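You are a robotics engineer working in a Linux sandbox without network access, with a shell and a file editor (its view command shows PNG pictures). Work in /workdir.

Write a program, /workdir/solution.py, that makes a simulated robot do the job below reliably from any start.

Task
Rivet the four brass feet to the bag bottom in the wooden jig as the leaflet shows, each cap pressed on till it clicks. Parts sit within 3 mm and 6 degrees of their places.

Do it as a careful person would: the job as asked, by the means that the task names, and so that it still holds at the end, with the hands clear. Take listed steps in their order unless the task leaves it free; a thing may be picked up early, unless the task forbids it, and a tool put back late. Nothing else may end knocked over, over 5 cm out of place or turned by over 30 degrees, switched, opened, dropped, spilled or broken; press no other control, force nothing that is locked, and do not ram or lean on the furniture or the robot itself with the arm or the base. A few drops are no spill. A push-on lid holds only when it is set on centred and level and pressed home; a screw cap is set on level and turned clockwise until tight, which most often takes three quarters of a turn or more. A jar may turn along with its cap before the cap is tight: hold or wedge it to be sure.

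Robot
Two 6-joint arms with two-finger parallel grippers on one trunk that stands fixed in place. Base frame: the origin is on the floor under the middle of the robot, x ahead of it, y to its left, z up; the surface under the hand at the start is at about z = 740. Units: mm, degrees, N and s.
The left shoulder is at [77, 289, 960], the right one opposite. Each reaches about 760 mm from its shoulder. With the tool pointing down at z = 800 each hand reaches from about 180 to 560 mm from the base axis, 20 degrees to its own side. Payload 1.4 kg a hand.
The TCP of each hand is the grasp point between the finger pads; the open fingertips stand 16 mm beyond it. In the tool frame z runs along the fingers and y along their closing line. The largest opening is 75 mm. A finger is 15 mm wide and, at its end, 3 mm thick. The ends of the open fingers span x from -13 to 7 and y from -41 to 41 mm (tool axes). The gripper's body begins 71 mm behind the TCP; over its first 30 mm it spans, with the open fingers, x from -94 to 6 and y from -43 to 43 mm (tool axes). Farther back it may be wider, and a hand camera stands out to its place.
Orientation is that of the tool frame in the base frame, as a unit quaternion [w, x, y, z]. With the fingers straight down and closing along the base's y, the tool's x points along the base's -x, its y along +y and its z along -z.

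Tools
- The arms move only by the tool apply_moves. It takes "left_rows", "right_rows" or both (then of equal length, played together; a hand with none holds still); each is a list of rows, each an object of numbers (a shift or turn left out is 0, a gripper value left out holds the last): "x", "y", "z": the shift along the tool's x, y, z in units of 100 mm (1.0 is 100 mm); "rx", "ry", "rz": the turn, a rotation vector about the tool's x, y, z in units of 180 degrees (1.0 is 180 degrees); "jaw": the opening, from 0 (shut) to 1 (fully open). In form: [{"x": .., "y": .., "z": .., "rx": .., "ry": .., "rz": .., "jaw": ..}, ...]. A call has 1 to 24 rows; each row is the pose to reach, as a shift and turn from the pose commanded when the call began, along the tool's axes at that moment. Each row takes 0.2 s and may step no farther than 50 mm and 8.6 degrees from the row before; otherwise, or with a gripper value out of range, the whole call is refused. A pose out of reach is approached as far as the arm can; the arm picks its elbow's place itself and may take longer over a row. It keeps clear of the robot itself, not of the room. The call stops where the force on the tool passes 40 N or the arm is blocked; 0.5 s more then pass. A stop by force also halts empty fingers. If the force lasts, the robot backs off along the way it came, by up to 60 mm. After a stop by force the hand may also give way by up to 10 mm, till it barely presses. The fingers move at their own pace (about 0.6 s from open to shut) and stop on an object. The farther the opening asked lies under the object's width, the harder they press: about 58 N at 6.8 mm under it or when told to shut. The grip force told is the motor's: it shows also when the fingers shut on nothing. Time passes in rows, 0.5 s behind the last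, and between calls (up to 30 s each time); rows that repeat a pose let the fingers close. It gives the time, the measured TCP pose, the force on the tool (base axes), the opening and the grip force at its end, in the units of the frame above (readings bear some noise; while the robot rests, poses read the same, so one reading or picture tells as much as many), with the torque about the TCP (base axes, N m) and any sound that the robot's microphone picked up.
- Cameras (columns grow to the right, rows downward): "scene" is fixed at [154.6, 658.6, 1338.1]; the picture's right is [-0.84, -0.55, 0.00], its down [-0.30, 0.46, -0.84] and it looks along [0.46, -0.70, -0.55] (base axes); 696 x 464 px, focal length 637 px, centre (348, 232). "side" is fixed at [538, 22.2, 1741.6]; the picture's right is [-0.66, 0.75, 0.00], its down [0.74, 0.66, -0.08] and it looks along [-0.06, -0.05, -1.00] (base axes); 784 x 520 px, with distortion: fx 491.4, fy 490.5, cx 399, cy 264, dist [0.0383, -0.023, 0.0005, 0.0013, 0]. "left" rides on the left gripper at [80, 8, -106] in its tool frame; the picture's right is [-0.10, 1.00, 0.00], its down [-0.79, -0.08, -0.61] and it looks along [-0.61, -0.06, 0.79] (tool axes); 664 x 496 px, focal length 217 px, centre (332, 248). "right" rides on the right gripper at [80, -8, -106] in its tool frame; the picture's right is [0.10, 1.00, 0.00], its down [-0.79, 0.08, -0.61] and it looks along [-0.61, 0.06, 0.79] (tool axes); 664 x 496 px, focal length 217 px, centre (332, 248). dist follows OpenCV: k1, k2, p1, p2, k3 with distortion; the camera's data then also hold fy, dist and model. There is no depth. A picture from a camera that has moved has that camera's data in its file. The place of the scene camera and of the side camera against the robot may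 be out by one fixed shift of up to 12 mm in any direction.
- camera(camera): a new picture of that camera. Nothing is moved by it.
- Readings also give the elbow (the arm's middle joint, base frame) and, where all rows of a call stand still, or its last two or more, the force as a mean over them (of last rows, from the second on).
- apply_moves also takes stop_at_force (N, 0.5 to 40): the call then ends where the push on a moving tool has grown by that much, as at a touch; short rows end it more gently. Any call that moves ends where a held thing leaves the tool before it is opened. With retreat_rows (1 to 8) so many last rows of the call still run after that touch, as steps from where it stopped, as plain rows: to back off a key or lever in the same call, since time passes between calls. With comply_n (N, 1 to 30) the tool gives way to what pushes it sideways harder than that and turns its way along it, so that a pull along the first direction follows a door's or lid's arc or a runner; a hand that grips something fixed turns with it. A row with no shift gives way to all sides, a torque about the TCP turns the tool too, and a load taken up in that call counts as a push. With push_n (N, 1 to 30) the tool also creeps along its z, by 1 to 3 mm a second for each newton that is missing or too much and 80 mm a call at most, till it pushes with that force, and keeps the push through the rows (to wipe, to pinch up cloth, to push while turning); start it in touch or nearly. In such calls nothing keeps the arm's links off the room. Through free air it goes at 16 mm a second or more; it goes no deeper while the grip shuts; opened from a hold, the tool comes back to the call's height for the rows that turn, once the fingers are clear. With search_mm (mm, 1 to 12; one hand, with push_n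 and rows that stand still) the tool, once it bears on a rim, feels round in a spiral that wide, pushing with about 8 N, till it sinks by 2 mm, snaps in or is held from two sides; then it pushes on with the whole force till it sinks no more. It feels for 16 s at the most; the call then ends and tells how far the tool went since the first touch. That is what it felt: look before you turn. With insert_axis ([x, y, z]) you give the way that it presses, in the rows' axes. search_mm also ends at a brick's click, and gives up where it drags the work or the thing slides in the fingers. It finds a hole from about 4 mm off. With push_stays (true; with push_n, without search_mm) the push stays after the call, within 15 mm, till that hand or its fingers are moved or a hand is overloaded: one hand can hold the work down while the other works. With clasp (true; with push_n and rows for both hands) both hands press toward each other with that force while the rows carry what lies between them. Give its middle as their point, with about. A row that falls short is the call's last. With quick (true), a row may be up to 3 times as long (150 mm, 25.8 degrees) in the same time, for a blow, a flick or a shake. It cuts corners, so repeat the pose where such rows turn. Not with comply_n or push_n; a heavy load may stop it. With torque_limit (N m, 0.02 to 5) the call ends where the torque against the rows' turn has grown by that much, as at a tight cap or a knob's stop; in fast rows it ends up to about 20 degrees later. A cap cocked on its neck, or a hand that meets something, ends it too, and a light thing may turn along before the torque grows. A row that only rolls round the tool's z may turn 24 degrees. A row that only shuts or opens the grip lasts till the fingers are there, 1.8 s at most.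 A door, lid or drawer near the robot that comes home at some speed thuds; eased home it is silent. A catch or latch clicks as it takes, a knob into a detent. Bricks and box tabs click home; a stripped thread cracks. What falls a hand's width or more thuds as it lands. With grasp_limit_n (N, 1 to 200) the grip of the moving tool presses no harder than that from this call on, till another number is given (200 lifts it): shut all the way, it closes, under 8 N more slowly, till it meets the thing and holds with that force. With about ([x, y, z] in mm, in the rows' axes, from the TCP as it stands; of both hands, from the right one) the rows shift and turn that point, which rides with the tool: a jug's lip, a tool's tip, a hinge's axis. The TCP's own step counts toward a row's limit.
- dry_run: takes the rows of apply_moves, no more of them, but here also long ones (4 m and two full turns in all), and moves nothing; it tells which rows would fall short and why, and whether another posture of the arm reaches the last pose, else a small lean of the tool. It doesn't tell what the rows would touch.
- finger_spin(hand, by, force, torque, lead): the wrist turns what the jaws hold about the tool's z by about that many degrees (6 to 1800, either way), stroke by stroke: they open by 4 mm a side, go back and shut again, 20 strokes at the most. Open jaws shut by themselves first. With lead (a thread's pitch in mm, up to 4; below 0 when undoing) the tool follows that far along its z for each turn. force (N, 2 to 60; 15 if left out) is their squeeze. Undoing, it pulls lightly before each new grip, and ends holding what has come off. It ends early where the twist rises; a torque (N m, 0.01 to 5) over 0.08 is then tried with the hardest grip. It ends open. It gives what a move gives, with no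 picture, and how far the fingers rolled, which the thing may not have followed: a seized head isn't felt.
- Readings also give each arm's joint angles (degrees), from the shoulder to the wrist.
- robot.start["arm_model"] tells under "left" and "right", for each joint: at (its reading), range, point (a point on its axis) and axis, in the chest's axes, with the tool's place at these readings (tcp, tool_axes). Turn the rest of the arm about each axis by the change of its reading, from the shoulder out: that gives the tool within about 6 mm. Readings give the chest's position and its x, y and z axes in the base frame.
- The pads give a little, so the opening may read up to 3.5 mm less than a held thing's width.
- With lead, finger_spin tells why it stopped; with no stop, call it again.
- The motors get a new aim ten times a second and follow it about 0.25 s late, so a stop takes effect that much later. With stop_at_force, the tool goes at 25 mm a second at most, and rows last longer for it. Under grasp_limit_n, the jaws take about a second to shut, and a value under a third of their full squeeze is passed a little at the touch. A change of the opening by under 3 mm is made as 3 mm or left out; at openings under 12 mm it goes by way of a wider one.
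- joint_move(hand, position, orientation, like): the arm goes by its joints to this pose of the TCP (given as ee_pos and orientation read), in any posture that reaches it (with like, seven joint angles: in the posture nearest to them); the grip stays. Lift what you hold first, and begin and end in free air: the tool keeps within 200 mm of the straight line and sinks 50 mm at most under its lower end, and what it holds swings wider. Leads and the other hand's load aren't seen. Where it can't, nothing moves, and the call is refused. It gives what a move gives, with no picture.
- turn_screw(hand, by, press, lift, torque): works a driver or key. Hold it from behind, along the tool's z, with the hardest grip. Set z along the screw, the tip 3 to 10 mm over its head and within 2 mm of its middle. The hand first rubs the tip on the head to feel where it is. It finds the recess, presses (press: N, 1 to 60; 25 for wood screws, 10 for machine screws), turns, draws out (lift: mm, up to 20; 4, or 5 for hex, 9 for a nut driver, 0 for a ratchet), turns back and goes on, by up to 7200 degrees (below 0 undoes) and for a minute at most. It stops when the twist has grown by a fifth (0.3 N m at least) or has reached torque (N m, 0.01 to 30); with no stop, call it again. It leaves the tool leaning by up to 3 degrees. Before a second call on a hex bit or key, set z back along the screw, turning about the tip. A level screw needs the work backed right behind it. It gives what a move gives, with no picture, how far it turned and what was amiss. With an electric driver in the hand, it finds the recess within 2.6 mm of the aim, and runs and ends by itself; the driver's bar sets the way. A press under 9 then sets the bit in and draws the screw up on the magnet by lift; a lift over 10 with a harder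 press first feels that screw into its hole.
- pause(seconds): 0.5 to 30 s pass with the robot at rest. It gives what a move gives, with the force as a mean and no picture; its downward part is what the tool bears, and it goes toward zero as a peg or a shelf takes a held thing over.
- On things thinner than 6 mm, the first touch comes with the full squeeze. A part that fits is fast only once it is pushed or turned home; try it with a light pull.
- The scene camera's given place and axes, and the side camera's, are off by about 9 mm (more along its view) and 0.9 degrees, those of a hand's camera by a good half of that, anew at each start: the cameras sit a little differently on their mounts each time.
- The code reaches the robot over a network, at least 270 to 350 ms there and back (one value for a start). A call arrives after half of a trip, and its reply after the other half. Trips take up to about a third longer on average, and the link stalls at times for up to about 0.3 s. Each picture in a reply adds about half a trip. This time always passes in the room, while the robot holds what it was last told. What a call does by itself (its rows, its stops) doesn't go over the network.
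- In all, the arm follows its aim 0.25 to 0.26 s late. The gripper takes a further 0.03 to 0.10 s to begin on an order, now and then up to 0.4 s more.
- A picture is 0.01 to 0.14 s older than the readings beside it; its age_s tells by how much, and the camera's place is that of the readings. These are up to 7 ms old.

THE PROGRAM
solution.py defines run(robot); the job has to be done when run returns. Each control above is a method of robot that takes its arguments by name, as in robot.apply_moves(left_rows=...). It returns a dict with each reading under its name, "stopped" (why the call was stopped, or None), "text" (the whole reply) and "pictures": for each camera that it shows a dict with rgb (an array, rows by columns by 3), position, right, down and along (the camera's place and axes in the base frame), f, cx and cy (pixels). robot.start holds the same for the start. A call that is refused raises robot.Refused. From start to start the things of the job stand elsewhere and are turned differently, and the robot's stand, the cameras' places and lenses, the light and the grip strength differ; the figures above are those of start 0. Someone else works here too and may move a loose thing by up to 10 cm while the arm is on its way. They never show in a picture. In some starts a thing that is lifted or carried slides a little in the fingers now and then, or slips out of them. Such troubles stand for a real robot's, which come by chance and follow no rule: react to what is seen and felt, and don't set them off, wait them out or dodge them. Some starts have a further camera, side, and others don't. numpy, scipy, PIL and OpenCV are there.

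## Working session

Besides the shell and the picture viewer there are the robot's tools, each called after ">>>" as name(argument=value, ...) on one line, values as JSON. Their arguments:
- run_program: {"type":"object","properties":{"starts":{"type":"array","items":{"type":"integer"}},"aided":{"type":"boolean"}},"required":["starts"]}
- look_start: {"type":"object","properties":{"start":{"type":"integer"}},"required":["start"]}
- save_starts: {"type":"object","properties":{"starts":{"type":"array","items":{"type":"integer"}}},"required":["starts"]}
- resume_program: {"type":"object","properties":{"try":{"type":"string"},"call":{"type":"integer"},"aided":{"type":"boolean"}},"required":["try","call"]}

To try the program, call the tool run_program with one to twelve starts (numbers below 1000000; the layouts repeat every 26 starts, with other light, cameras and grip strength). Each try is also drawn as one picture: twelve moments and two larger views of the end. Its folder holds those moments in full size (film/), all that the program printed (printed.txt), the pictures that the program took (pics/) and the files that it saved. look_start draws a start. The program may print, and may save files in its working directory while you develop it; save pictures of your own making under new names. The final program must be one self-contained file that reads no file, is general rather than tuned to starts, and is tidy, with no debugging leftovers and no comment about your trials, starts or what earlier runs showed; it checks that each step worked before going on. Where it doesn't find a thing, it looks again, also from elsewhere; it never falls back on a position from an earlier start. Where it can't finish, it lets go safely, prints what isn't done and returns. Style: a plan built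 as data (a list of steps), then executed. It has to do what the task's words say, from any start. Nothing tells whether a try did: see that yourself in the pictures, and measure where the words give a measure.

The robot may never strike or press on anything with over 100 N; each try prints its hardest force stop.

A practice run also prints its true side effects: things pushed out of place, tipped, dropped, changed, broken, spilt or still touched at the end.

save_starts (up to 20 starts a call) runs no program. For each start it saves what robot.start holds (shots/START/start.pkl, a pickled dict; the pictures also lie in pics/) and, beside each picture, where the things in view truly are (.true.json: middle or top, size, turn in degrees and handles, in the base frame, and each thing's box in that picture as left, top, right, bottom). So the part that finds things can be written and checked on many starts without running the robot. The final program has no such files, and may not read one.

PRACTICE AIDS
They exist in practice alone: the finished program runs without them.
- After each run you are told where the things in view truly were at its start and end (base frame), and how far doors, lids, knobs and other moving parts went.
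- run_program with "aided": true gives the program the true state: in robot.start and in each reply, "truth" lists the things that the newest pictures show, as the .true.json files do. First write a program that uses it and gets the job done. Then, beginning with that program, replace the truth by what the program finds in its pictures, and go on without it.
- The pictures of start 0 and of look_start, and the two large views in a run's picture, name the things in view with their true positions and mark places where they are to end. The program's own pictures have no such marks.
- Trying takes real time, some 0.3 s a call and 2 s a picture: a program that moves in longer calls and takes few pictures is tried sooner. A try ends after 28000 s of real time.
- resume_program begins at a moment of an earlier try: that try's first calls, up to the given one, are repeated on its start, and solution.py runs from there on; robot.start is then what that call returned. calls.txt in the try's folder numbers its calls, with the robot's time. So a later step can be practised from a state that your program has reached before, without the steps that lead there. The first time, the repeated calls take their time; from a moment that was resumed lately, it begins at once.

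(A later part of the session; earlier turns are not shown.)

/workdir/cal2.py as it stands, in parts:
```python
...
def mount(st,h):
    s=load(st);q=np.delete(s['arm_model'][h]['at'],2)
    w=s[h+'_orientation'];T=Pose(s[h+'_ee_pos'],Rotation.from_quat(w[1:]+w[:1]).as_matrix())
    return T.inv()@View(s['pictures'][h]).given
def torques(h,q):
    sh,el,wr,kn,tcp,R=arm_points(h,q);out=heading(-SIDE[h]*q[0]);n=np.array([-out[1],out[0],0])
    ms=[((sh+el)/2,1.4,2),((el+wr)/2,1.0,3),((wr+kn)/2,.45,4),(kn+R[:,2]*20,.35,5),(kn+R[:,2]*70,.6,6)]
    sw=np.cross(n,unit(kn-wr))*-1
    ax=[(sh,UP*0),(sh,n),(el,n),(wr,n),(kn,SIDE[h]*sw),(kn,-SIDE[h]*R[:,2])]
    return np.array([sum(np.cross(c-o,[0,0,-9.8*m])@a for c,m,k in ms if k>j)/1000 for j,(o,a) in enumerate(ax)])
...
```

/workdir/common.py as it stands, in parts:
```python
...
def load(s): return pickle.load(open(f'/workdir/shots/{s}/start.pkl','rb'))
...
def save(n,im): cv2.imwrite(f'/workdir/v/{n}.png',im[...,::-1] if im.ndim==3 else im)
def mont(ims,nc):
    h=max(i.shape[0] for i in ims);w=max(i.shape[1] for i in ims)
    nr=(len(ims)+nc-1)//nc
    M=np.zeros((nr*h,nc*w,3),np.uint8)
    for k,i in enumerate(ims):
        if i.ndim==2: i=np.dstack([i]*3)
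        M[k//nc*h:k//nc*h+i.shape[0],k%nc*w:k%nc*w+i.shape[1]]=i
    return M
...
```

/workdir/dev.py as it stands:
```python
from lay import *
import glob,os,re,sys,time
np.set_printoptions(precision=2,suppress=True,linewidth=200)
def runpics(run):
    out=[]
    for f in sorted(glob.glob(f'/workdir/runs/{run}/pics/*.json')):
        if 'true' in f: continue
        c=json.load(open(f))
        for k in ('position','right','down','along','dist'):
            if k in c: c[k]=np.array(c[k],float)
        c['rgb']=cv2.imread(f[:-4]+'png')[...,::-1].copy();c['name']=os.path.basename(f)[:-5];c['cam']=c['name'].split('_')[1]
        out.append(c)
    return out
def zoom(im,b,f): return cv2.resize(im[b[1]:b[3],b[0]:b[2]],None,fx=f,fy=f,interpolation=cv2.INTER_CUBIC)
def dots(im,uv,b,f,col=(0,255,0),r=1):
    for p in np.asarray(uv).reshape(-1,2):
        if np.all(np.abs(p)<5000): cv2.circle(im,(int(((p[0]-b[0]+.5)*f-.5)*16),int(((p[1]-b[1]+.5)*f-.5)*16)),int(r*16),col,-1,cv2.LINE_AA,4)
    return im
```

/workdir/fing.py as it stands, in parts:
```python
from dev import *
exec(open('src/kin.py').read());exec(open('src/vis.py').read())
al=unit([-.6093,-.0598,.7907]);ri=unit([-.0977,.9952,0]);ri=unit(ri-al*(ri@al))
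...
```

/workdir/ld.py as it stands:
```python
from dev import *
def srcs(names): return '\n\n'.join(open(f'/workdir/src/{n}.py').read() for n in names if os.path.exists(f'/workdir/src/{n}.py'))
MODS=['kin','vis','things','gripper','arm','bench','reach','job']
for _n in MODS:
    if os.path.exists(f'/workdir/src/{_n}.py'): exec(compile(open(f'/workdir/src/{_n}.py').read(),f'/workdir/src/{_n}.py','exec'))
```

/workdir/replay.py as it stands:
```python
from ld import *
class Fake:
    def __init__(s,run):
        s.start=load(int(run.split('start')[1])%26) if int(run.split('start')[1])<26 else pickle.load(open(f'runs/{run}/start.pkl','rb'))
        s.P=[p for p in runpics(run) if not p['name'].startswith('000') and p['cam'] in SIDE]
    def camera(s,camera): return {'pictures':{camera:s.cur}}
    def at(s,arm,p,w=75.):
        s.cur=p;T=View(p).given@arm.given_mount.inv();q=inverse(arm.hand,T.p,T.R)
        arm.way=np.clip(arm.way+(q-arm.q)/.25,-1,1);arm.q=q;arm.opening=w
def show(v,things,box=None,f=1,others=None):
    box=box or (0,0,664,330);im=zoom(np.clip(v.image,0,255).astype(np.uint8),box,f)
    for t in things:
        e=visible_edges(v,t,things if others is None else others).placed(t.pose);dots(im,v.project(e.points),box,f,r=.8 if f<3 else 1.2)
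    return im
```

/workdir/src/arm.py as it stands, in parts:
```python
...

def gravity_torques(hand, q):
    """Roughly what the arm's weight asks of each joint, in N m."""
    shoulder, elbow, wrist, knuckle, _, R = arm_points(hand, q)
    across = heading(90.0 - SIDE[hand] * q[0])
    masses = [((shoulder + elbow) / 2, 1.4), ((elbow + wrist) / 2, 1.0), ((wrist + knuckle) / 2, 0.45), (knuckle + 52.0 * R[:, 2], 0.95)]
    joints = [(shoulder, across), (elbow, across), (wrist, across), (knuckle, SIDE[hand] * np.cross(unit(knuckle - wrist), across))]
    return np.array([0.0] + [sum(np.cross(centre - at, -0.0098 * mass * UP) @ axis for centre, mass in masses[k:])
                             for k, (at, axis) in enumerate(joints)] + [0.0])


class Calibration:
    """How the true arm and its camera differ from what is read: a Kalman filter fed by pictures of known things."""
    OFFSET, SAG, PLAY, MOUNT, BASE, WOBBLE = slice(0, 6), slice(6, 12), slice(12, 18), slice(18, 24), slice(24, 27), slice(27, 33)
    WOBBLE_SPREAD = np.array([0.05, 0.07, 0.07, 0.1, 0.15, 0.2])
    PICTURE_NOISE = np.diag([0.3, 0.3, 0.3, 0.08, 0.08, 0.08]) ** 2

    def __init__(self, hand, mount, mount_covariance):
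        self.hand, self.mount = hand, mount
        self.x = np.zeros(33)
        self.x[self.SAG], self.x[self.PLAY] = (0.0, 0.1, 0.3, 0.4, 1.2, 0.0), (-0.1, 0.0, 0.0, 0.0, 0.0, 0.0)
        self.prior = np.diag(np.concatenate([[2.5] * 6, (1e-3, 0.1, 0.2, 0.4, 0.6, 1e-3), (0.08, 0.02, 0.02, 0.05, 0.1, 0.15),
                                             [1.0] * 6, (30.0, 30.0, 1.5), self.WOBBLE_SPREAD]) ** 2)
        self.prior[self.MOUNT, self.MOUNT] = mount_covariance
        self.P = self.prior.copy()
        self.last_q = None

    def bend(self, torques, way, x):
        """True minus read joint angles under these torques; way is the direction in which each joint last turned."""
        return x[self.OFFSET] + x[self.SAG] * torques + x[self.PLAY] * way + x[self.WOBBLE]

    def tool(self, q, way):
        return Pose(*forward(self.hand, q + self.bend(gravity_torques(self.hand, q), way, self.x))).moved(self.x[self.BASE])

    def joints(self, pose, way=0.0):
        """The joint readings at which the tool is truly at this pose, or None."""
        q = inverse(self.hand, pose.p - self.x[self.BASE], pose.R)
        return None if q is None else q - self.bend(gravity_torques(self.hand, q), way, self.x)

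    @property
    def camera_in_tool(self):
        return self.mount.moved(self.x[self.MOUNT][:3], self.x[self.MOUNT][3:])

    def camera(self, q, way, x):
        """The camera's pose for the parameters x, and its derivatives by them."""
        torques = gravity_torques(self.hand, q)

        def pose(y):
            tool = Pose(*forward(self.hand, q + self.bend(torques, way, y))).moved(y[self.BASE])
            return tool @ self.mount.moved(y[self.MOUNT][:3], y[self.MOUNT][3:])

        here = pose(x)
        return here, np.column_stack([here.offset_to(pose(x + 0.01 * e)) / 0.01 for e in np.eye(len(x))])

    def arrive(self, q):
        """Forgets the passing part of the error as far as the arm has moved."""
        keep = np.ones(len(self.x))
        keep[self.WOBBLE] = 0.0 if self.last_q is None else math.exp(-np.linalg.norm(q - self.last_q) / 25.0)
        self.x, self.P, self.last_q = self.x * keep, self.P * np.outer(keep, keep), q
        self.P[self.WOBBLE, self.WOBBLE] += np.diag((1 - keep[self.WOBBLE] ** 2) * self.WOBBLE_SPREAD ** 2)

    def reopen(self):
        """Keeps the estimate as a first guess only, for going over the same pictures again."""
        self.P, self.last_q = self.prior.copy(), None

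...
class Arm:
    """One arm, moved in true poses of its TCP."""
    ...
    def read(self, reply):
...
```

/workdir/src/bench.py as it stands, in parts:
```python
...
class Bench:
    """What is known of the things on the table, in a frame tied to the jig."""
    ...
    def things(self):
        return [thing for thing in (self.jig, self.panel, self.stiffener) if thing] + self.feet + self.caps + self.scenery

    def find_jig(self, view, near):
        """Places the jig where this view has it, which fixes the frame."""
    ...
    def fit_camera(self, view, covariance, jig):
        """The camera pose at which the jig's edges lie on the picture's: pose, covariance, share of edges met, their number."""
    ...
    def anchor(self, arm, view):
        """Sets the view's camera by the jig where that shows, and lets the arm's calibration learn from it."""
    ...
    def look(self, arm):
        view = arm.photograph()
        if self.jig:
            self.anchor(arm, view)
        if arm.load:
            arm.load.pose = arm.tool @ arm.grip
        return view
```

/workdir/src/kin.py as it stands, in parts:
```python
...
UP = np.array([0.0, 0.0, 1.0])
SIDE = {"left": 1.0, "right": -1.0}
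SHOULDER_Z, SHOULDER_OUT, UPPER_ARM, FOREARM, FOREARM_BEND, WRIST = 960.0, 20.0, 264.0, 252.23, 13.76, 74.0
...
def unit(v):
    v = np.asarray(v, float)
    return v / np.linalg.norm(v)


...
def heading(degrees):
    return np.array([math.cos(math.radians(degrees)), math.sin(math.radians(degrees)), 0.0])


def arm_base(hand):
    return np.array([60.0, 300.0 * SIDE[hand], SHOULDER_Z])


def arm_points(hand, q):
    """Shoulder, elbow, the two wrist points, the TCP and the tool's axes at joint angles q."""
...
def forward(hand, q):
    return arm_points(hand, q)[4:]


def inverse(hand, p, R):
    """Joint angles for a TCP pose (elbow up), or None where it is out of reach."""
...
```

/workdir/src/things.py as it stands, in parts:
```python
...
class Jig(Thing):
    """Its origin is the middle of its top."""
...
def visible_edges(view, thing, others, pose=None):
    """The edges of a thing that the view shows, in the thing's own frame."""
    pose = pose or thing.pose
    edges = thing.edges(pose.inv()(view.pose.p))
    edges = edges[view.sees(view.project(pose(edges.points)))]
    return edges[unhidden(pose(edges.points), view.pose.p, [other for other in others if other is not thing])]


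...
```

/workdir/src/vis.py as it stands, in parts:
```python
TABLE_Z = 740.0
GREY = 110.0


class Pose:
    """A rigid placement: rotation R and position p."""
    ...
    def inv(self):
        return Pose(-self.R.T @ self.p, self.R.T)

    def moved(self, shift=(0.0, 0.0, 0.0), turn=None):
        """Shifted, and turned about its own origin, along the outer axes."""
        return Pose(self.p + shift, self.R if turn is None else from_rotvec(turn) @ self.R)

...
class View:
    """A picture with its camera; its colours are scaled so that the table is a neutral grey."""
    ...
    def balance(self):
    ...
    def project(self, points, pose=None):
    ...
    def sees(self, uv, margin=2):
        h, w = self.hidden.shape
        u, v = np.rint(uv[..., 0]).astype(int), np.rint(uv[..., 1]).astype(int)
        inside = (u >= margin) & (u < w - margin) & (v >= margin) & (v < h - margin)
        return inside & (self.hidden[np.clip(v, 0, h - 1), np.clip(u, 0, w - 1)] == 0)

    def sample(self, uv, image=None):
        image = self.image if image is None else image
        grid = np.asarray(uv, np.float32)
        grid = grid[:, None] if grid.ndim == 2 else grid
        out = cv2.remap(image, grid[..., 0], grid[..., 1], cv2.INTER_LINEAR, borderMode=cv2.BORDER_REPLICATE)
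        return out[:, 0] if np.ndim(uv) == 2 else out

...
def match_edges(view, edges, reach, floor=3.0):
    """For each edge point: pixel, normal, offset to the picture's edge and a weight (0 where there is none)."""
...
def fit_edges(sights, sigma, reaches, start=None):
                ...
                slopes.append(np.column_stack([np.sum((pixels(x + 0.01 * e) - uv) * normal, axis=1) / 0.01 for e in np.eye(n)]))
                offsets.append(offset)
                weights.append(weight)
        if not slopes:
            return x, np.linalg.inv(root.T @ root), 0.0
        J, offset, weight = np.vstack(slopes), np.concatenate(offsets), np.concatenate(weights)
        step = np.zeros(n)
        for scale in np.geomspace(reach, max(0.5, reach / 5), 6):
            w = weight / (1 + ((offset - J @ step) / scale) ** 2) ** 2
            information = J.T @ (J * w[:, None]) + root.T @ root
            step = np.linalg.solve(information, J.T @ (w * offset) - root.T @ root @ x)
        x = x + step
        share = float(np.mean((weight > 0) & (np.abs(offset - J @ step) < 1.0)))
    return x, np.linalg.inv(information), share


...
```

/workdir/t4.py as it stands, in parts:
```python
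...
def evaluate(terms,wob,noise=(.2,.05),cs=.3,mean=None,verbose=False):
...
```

```bash
cd /workdir && cat > t5.py <<'EOF'
from replay import *
R_={}
G=[];HH=np.zeros((8,8));bb=np.zeros(8);res={k:[] for k in ('sil_top','sil_bot','top','pocket')}
for st in (1,2,4,9,12,13,14,17):
    run=f'007_start{st}';rec,jp,jR,cal=pickle.load(open(f'runs/{run}/log.pkl','rb'));r=Fake(run);b=Bench();b.jig=Jig(Pose())
    H1=np.zeros((8,8));b1=np.zeros(8)
    for (h,p,R,hid,anch,post,note),pic in zip(rec,r.P[1:]):
        if not anch or note[2]<250: continue
        v=View(pic,Pose(p,R));v.hidden=hid;v.balance();v.pose=Pose(jp,jR).inv()@v.pose
        v.pose,C,sh,n=b.fit_camera(v,np.diag([5,5,5,2,2,2.])**2,b.jig)
        e=visible_edges(v,b.jig,[]);uv,nr,off,w=match_edges(v,e,2);w=w/(1+(off/.6)**2)**2
        P=e.points;pocket=(np.abs(P[:,0])<90)&(np.abs(P[:,1])<30);bot=P[:,2]<-1;top=(e.tint[:,2]>0)&~pocket;sil=~pocket&~bot&~top
        def J(dP): return np.sum((v.project(P+.01*dP)-uv)*nr,1)/.01
        sx=np.sign(P)*[1,0,0];sy=np.sign(P)*[0,1,0]
        Jd=np.column_stack([np.sum((v.project(P,v.pose.moved(.01*k[:3],.01*k[3:]))-uv)*nr,1)/.01 for k in np.eye(6)])
        Jg=np.column_stack([J(sx*~pocket[:,None]),J(sy*~pocket[:,None]),J(-UP*bot[:,None]),J(e.inward*pocket[:,None]),sil*1.,bot*1.,top*1.,pocket*1.])
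        A=np.linalg.inv(Jd.T@(Jd*w[:,None])+1e-3*np.eye(6));B=Jd.T@(Jg*w[:,None])
        H1+=Jg.T@(Jg*w[:,None])-B.T@A@B;b1+=Jg.T@(w*off)-B.T@A@Jd.T@(w*off)
    print(st,np.linalg.solve(H1+np.eye(8)*.01,b1));HH+=H1;bb+=b1
print('dL/2 dW/2 dH dr | px bias sil bot top pocket',np.linalg.solve(HH,bb),np.sqrt(np.diag(np.linalg.inv(HH))))
EOF
python t5.py; cat > t6.py <<'EOF'
from t4 import *
import t4
def design(r,terms):
    J=r['H'][:,:6];cols=[J,r['H'][:,18:27]];sig=[[3]*6,[.3]*3+[.25]*3+[30,30,1.5]]
    sh,el,wr,kn,tcp,R=arm_points(r['h'],r['q']);cam=tcp+R@[80,0,-106];out=heading(-SIDE[r['h']]*r['q'][0]);ac=np.cross(UP,out)*SIDE[r['h']]
    for kind,j,s in terms:
        if kind=='len': c=np.r_[[out,unit(el-sh),unit(wr-el),unit(kn-wr),R[:,2],R[:,0],R[:,1]*SIDE[r['h']],ac][j],0,0,0]
        elif kind=='twist':
            o,ax=[(sh,np.array([1.,0,0])*SIDE[r['h']]),(sh,np.array([0,1.,0])),(sh,out*SIDE[r['h']]),(el,unit(el-sh)*SIDE[r['h']]),(wr,unit(wr-el)*SIDE[r['h']]),(kn,unit(kn-wr)*SIDE[r['h']]),(kn,ac*SIDE[r['h']]),(kn,R[:,0]*SIDE[r['h']]),(kn,R[:,1])][j];c=np.r_[np.cross(ax,cam-o)*np.pi/180,ax]
        else: c=J[:,j]*{'sag':r['tau'][j],'way':r['way'][j],'side':np.tanh(r['tau'][j]/.08),'scale':(r['q'][j]-[0,60,70,20,90,0][j])/57}[kind]
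        cols.append(c[:,None]);sig.append([s])
    return np.hstack(cols),np.concatenate(sig)
t4.design=design
if __name__=='__main__':
    wob=np.array([0.05,0.07,0.07,0.1,0.15,0.2])
    base=[('sag',1,.2),('sag',2,.4),('sag',3,.8),('sag',4,1.5),('way',0,.15)]
    L0=evaluate(base,wob)[0]
    for kind,s,n in (('len',3,8),('twist',.6,9)):
        for j in range(n):
            L,X=evaluate(base+[(kind,j,s)],wob);print(kind,j,round(L-L0,1),X[:,-1].mean().round(2),X[:,-1].std().round(2))
EOF
python t6.py
```

```text
1 [-0.11 -0.07  0.1   0.17 -0.32  0.18  0.09 -0.12]
2 [-0.08 -0.06  0.08  0.21 -0.36  0.31  0.25 -0.11]
4 [-0.21 -0.16  0.01  0.17 -0.4   0.15  0.08 -0.12]
9 [-0.06 -0.07  0.03  0.23 -0.44  0.2   0.15 -0.1 ]
12 [-0.11 -0.12 -0.    0.21 -0.36  0.12  0.12 -0.1 ]
13 [-0.08 -0.01  0.04  0.16 -0.19  0.22  0.15 -0.11]
14 [-0.04 -0.11 -0.04  0.14 -0.23  0.12  0.11 -0.09]
17 [-0.07 -0.09 -0.05  0.19 -0.21  0.04  0.05 -0.11]
dL/2 dW/2 dH dr | px bias sil bot top pocket [-0.09 -0.08  0.01  0.18 -0.3   0.16  0.13 -0.11] [0.04 0.03 0.06 0.03 0.03 0.05 0.05 0.03]
len 0 92.7 1.73 3.81
len 1 36.3 0.12 2.05
len 2 76.6 0.43 2.8
len 3 29.7 -0.9 2.81
len 4 49.8 -2.01 2.21
len 5 -2.4 -0.16 1.07
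len 6 11.6 1.05 1.12
len 7 6.5 -1.02 1.75
twist 0 20.2 0.22 0.24
twist 1 236.4 -0.94 0.4
twist 2 7.9 0.08 0.32
twist 3 17.5 0.18 0.26
twist 4 -0.9 0.2 0.22
twist 5 10.5 0.24 0.44
twist 6 23.1 0.35 0.79
twist 7 -12.9 0.01 0.13
twist 8 4.5 0.26 0.26
```

```bash
cd /workdir && sed -i 's/^print(.dL.*/print(np.linalg.solve(HH[:4,:4],bb[:4]))/; s/note\[2\]<250/note[2]<200 or p[2]>960/' t5.py && python t5.py | tail -1; cat > t7.py <<'EOF'
from t6 import *
wob=np.array([0.05,0.07,0.07,0.1,0.15,0.2])
base=[('sag',1,.2),('sag',2,.4),('sag',3,.8),('sag',4,1.5),('way',0,.15),('twist',1,1.2)]
pool=[('len',j,2) for j in range(8)]+[('twist',j,.5) for j in (0,2,3,4,5,6,7,8)]+[('way',j,.12) for j in range(1,6)]+[('side',3,.3),('side',4,.3)]+[('scale',j,.4) for j in range(6)]
for it in range(5):
    L0=evaluate(base,wob)[0];r=sorted([(round(evaluate(base+[t],wob)[0]-L0,1),t) for t in pool if t not in base])[::-1];print(r[:4])
    if r[0][0]<5: break
    base.append(r[0][1])
L,X=evaluate(base,wob,verbose=True)
print(X[:,20].reshape(-1,2).T)
from scipy.optimize import minimize
f=lambda p:-evaluate(base,np.exp(p[:6]),np.exp(p[6:8]),np.exp(p[8]))[0]
o=minimize(f,np.log(np.r_[wob,.2,.05,.3]),method='L-BFGS-B',options=dict(maxiter=10));p=np.exp(o.x);print(p.round(3).tolist());evaluate(base,p[:6],p[6:8],p[8],verbose=True)
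EOF
OMP_NUM_THREADS=1 python t7.py
```

```text
[ 0.05  0.   -0.06  0.06]
[(np.float64(91.0), ('len', 0, 2)), (np.float64(78.5), ('len', 2, 2)), (np.float64(51.5), ('len', 4, 2)), (np.float64(47.7), ('scale', 0, 0.4))]
[(np.float64(50.4), ('len', 4, 2)), (np.float64(37.8), ('scale', 2, 0.4)), (np.float64(26.1), ('scale', 3, 0.4)), (np.float64(19.1), ('len', 3, 2))]
[(np.float64(40.1), ('scale', 2, 0.4)), (np.float64(35.0), ('scale', 3, 0.4)), (np.float64(21.8), ('len', 3, 2)), (np.float64(16.9), ('len', 2, 2))]
[(np.float64(39.3), ('len', 2, 2)), (np.float64(21.3), ('twist', 0, 0.5)), (np.float64(20.0), ('len', 3, 2)), (np.float64(16.4), ('scale', 3, 0.4))]
[(np.float64(21.1), ('twist', 0, 0.5)), (np.float64(16.2), ('len', 3, 2)), (np.float64(12.3), ('twist', 3, 0.5)), (np.float64(10.2), ('len', 5, 2))]
[('sag', 1, 0.2), ('sag', 2, 0.4), ('sag', 3, 0.8), ('sag', 4, 1.5), ('way', 0, 0.15), ('twist', 1, 1.2), ('len', 0, 2), ('len', 4, 2), ('scale', 2, 0.4), ('len', 2, 2), ('twist', 0, 0.5)]
mean [-0.02 -0.03  0.39 -0.43 -0.05 -1.23  1.93 -1.94 -0.51  1.23 -0.3 ] 
std  [0.07 0.2  0.39 0.77 0.04 0.48 2.07 1.89 0.29 2.27 0.22] 
LL -1313.262638312367 loo rms [1.68 1.23 1.55] max [6.85 4.64 6.2 ]
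[[-2.   -0.29 -0.94 -1.99 -1.13 -1.1  -1.82 -1.14]
 [-0.36 -1.45 -1.46 -1.28 -0.92 -1.21 -0.91 -1.64]]
[0.048, 0.029, 0.02, 0.046, 0.058, 0.016, 0.32, 0.033, 2.845]
[('sag', 1, 0.2), ('sag', 2, 0.4), ('sag', 3, 0.8), ('sag', 4, 1.5), ('way', 0, 0.15), ('twist', 1, 1.2), ('len', 0, 2), ('len', 4, 2), ('scale', 2, 0.4), ('len', 2, 2), ('twist', 0, 0.5)]
mean [-0.04 -0.03  0.56  0.67 -0.07 -1.1   0.88 -0.79 -0.32 -0.51 -0.16] 
std  [0.06 0.14 0.24 0.7  0.02 0.39 1.45 0.91 0.13 0.88 0.23] 
LL -327.60928627987755 loo rms [1.79 1.23 1.41] max [7.09 4.8  5.38]
```

```bash
cd /workdir && cat > t7.py <<'EOF'
from t6 import *
wob=np.array([0.048,0.03,0.03,0.046,0.058,0.03]);kw=dict(noise=(.3,.033),cs=2.8)
base=[('sag',1,.1),('sag',2,.3),('sag',3,.8),('sag',4,1.),('way',0,.1),('twist',1,1.2)]
pool=[('len',j,2) for j in range(8)]+[('twist',j,.5) for j in (0,2,3,4,5,6,7,8)]+[('way',j,.08) for j in range(1,6)]+[('side',3,.2),('side',4,.2)]+[('scale',j,.4) for j in range(6)]
for it in range(6):
    L0=evaluate(base,wob,**kw)[0];r=sorted([(round(float(evaluate(base+[t],wob,**kw)[0]-L0),1),t) for t in pool if t not in base])[::-1];print(r[:4])
    if r[0][0]<4: break
    base.append(r[0][1])
L,X=evaluate(base,wob,verbose=True,**kw)
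print(X[:,:6].std(0),X[:,:6].mean(0),X[:,12:15].mean(0),X[:,12:15].std(0))
EOF
OMP_NUM_THREADS=1 python t7.py
```

```text
[(20.2, ('scale', 2, 0.4)), (18.3, ('len', 2, 2)), (10.6, ('len', 0, 2)), (7.8, ('twist', 0, 0.5))]
[(10.3, ('len', 0, 2)), (8.4, ('twist', 0, 0.5)), (5.1, ('len', 2, 2)), (4.6, ('len', 1, 2))]
[(6.0, ('twist', 0, 0.5)), (2.4, ('len', 7, 2)), (2.2, ('len', 4, 2)), (1.2, ('side', 4, 0.2))]
[(0.8, ('len', 4, 2)), (0.2, ('way', 4, 0.08)), (-0.2, ('side', 4, 0.2)), (-0.4, ('twist', 6, 0.5))]
[('sag', 1, 0.1), ('sag', 2, 0.3), ('sag', 3, 0.8), ('sag', 4, 1.0), ('way', 0, 0.1), ('twist', 1, 1.2), ('scale', 2, 0.4), ('len', 0, 2), ('twist', 0, 0.5)]
mean [-0.03 -0.02  0.64  0.7  -0.06 -1.14 -0.33  0.62 -0.19] 
std  [0.06 0.12 0.17 0.48 0.02 0.39 0.13 1.71 0.24] 
LL -311.80902897194926 loo rms [1.83 1.24 1.44] max [7.09 5.02 5.98]
[0.1  0.63 0.5  0.25 0.19 0.09] [-0.02  1.17  1.26 -0.66 -0.11 -0.02] [-1.99 -0.11  0.4 ] [1.48 1.04 0.54]
```

```bash
cd /workdir && python - <<'EOF'
s=open('src/arm.py').read()
a=s.index("class Calibration");b=s.index("    @property\n    def camera_in_tool")
s=s[:a]+'''class Calibration:
    """How the true arm and its camera differ from what is read: a Kalman filter fed by pictures of known things.

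    Each joint has an offset, a sag under its load, play, a gain error and a passing wobble;
    the arm's base is shifted and tilted, and the camera sits off its place."""
    JOINTS, WOBBLE, MOUNT, BASE = slice(0, 30), slice(24, 30), slice(30, 36), slice(36, 42)
    WOBBLE_SPREAD = np.array([0.05, 0.04, 0.04, 0.06, 0.07, 0.05])
    PICTURE_NOISE = np.diag([0.3, 0.3, 0.3, 0.04, 0.04, 0.04]) ** 2

    def __init__(self, hand, mount, mount_covariance):
        self.hand, self.mount = hand, mount
        usual = [(0,) * 6, (0, 0, 0, 0.6, 0.7, 0), (-0.07, 0, 0, 0, 0, 0), (0, 0, -0.3, 0, 0, 0), (0,) * 6, (0,) * 6, (0, 0, 0, 0, -1.0, 0)]
        spread = [(2.5,) * 6, (0, 0.08, 0.2, 0.4, 0.7, 0), (0.04, 0, 0, 0.03, 0.05, 0.03), (0.15, 0, 0.25, 0, 0, 0),
                  self.WOBBLE_SPREAD, (0,) * 6, (30.0, 30.0, 2.0, 0.4, 0.6, 0)]
        self.x, self.prior = np.ravel(usual).astype(float), np.diag(np.ravel(spread) ** 2)
        self.prior[self.MOUNT, self.MOUNT] = mount_covariance
        self.P, self.last_q = self.prior.copy(), None

    def causes(self, q, way):
        """What each joint's errors are in proportion to; way is the direction in which the joint last turned."""
        return np.array([np.ones(6), gravity_torques(self.hand, q), way * np.ones(6), np.radians(q - (0, 60, 70, 20, 90, 0)), np.ones(6)])

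    def base(self, x):
        """The true placement of the arm that the readings take to stand at its place."""
        at = arm_base(self.hand)
        return Pose(at).moved(*np.split(x[self.BASE], 2)) @ Pose(-at)

    def bent(self, q, causes, x):
        return self.base(x) @ Pose(*forward(self.hand, q + np.sum(causes * x[self.JOINTS].reshape(5, 6), axis=0)))

    def tool(self, q, way):
        return self.bent(q, self.causes(q, way), self.x)

    def joints(self, pose, way=0.0):
        """The joint readings at which the tool is truly at this pose, or None."""
        pose = self.base(self.x).inv() @ pose
        q = true = inverse(self.hand, pose.p, pose.R)
        for _ in range(0 if true is None else 2):
            q = true - np.sum(self.causes(q, way) * self.x[self.JOINTS].reshape(5, 6), axis=0)
        return q

'''+s[b:]
a=s.index("        torques = gravity_torques(self.hand, q)\n\n        def pose");b=s.index("        here = pose(x)")
s=s[:a]+'''        causes = self.causes(q, way)

        def pose(y):
            return self.bent(q, causes, y) @ self.mount.moved(*np.split(y[self.MOUNT], 2))

'''+s[b:]
s=s.replace("self.mount.moved(self.x[self.MOUNT][:3], self.x[self.MOUNT][3:])","self.mount.moved(*np.split(self.x[self.MOUNT], 2))")
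a=s.index("def gravity_torques");b=s.index("class Calibration")
s=s[:a]+'''def gravity_torques(hand, q):
    """Roughly what the arm's weight asks of each joint, in N m."""
    shoulder, elbow, wrist, knuckle, _, R = arm_points(hand, q)
    centres = np.array([(shoulder + elbow) / 2, (elbow + wrist) / 2, (wrist + knuckle) / 2, knuckle + 52.0 * R[:, 2]])
    weights = 0.0098 * np.array([1.4, 1.0, 0.45, 0.95])
    out, across = heading(-SIDE[hand] * q[0]), heading(90.0 - SIDE[hand] * q[0])
    pitching = [weights[k:] @ (centres[k:] - joint) @ out for k, joint in enumerate((shoulder, elbow, wrist))]
    rolling = SIDE[hand] * weights[3] * ((centres[3] - knuckle) @ across) * (wrist[2] - knuckle[2]) / WRIST
    return np.array([0.0, *pitching, rolling, 0.0])


'''+s[b:]
open('src/arm.py','w').write(s)
s=open('src/vis.py').read()
s=s.replace("            w = weight / (1 + ((offset - J @ step) / scale) ** 2) ** 2","            w = weight / (1 + ((offset - J @ step) / scale) ** 2) ** 2 / EDGE_NOISE ** 2")
s=s.replace("GREY = 110.0\n","GREY = 110.0\nEDGE_NOISE = 1.6\n")
open('src/vis.py','w').write(s)
EOF
python - <<'EOF'
import os;os.chdir('/workdir');import sys;sys.path.insert(0,'.')
from ld import *
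import cal2
for h in SIDE:
  q=np.array([20,50,70,30,110,30.]);print(gravity_torques(h,q),cal2.torques(h,q))
EOF
cat > t8.py <<'EOF'
from replay import *
def survey(run):
    r=Fake(run);b=Bench();VV=[];A={}
    for h in SIDE:
        a=A[h]=Arm(r,h);V=[]
        for p in [p for p in r.P if p['cam']==h]:
            r.at(a,p);v=b.look(a);v.name=p['name'];v.hand=h
            if not b.jig: b.find_jig(v,(480,30));b.anchor(a,v)
            V.append(v)
        a.calibration.reopen()
        for v in V: b.anchor(a,v)
        VV+=V
    return b,VV,A
if __name__=='__main__':
  out={}
  for st in (1,2,4,9,12,13,14,17):
    b,V,A=survey(f'007_start{st}')
    I=np.array([v.note[0] for v in V if v.anchored and v.note[2]>100]);print(st,len(I),np.sqrt((I[np.r_[6:15,24:30]]**2).mean(0)))
    out[st]=(b.jig.pose.p,b.jig.pose.R,[(v.name,v.hand,v.pose.p,v.pose.R,v.hidden,v.anchored) for v in V])
  pickle.dump(out,open('t8.pkl','wb'))
EOF
OMP_NUM_THREADS=1 python t8.py
cat > sv.py <<'EOF'
from replay import *
SV=pickle.load(open('t8.pkl','rb'))
def getviews(st):
    jp,jR,L=SV[st];P={p['name']:p for p in runpics(f'007_start{st}')};b=Bench();b.jig=Jig(Pose(jp,jR));V=[]
    for n,h,p,R,hid,anch in L:
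        v=View(P[n],Pose(p,R));v.hidden=hid;v.balance();v.hand=h;v.anchored=anch;v.name=n;V.append(v)
    l=[v for v in V if v.hand=='left'];r=[v for v in V if v.hand=='right']
    return b,l[:9]+r[:8],l[9:]+r[8:]
EOF
cat > t9.py <<'EOF'
from sv import *
ims=[]
for st in (1,12,14,9):
    b,V,_=getviews(st);xs,ys=np.meshgrid(np.arange(830,200,-2.),np.arange(520,-520,-2.),indexing='ij');S=[]
    for v in V:
        P=np.stack([xs,ys,0*xs+746],-1);uv=v.project(P);d=np.linalg.norm(P-v.pose.p,axis=2);ok=v.sees(uv)&((v.pose.p[2]-746)/d>.5)
        S.append(np.where(ok[...,None],v.sample(uv),np.nan))
    S=np.array(S);n=np.isfinite(S[...,0]).sum(0);ims.append(np.nan_to_num(np.nanmedian(S,0)).clip(0,255).astype(np.uint8))
save('a',cv2.resize(mont(ims,2),None,fx=1.6,fy=1.6))
EOF
python -W ignore t9.py
```

```text
[ 0.   11.31  5.16  0.65  0.14  0.  ] [ 0.   11.3   5.16  0.65 -0.14 -0.  ]
[ 0.   11.31  5.16  0.65  0.14  0.  ] [ 0.   11.3   5.16  0.65 -0.14 -0.  ]Traceback (most recent call last):
  File "/workdir/t8.py", line 18, in <module>
    I=np.array([v.note[0] for v in V if v.anchored and v.note[2]>100]);print(st,len(I),np.sqrt((I[np.r_[6:15,24:30]]**2).mean(0)))
                                                                                                ~^^^^^^^^^^^^^^^^^^^
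IndexError: index 29 is out of bounds for axis 0 with size 29
Traceback (most recent call last):
  File "/workdir/t9.py", line 1, in <module>
    from sv import *
  File "/workdir/sv.py", line 2, in <module>
    SV=pickle.load(open('t8.pkl','rb'))
                   ~~~~^^^^^^^^^^^^^^^
FileNotFoundError: [Errno 2] No such file or directory: 't8.pkl'
```

View /workdir/v/a.png

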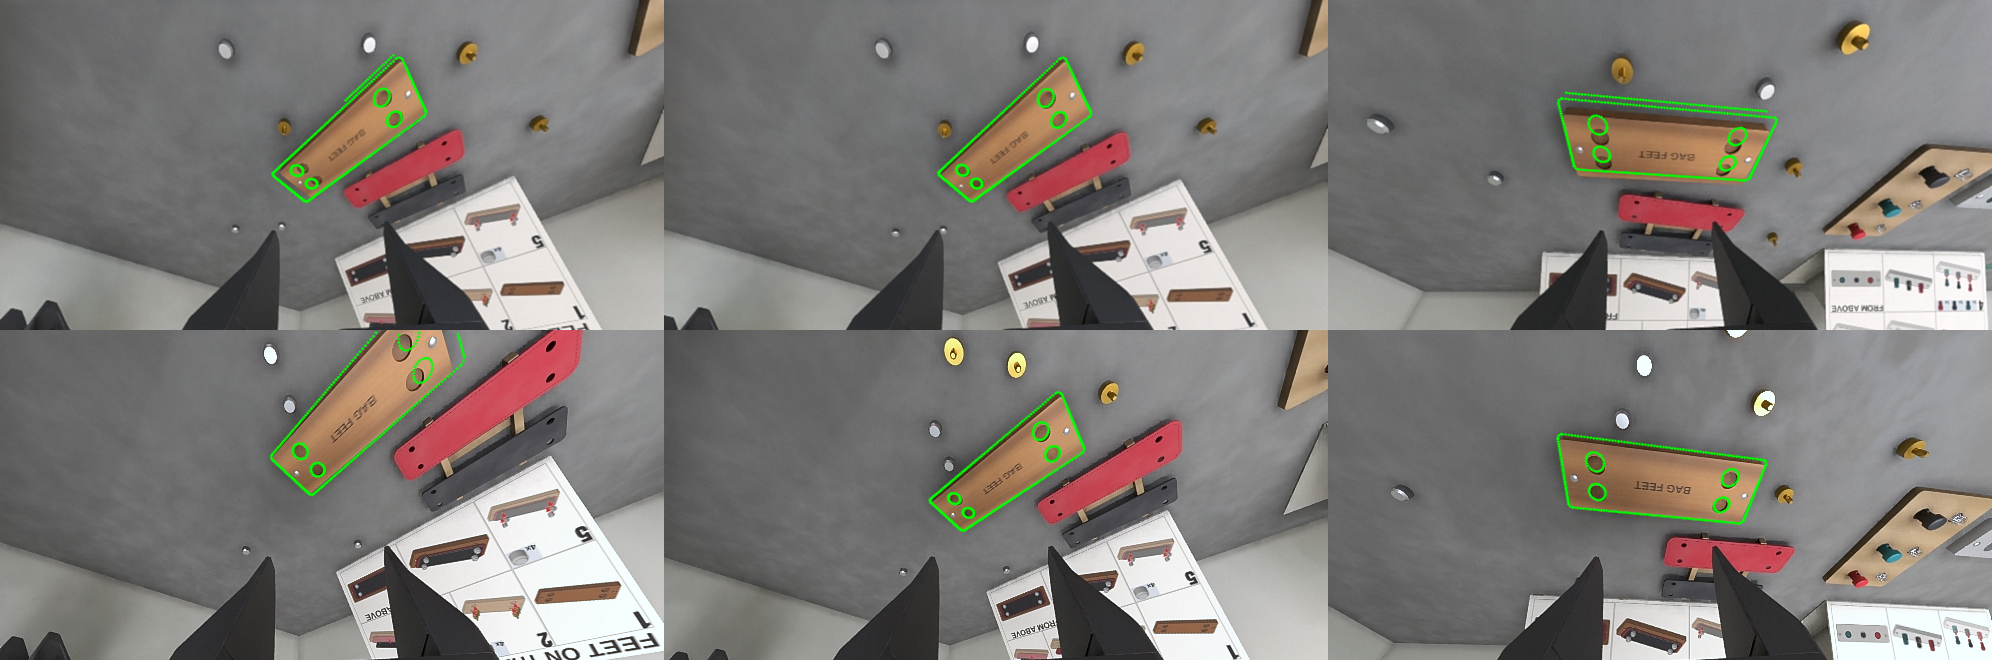

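```bash
cd /workdir && sed -i 's/(wrist\[2\] - knuckle\[2\]) \/ WRIST/(knuckle[2] - wrist[2]) \/ WRIST/' src/arm.py && sed -i 's/I\[np.r_\[6:15,24:30\]\]/I[np.r_[6:14,-7:0]]/' t8.py && export OMP_NUM_THREADS=1 && python t8.py && python -W ignore t9.py && echo ok
```

```text
1 30 [0.4  0.25 0.23 0.05 0.07 0.04]
2 34 [0.5  0.34 0.21 0.04 0.05 0.05]
4 30 [0.47 0.4  0.3  0.07 0.06 0.07]
9 32 [0.43 0.34 0.21 0.05 0.06 0.04]
12 32 [0.35 0.31 0.27 0.04 0.06 0.05]
13 33 [0.32 0.55 0.24 0.06 0.07 0.04]
14 34 [0.57 0.37 0.24 0.04 0.07 0.03]
17 33 [0.43 0.34 0.3  0.04 0.05 0.05]
ok
```

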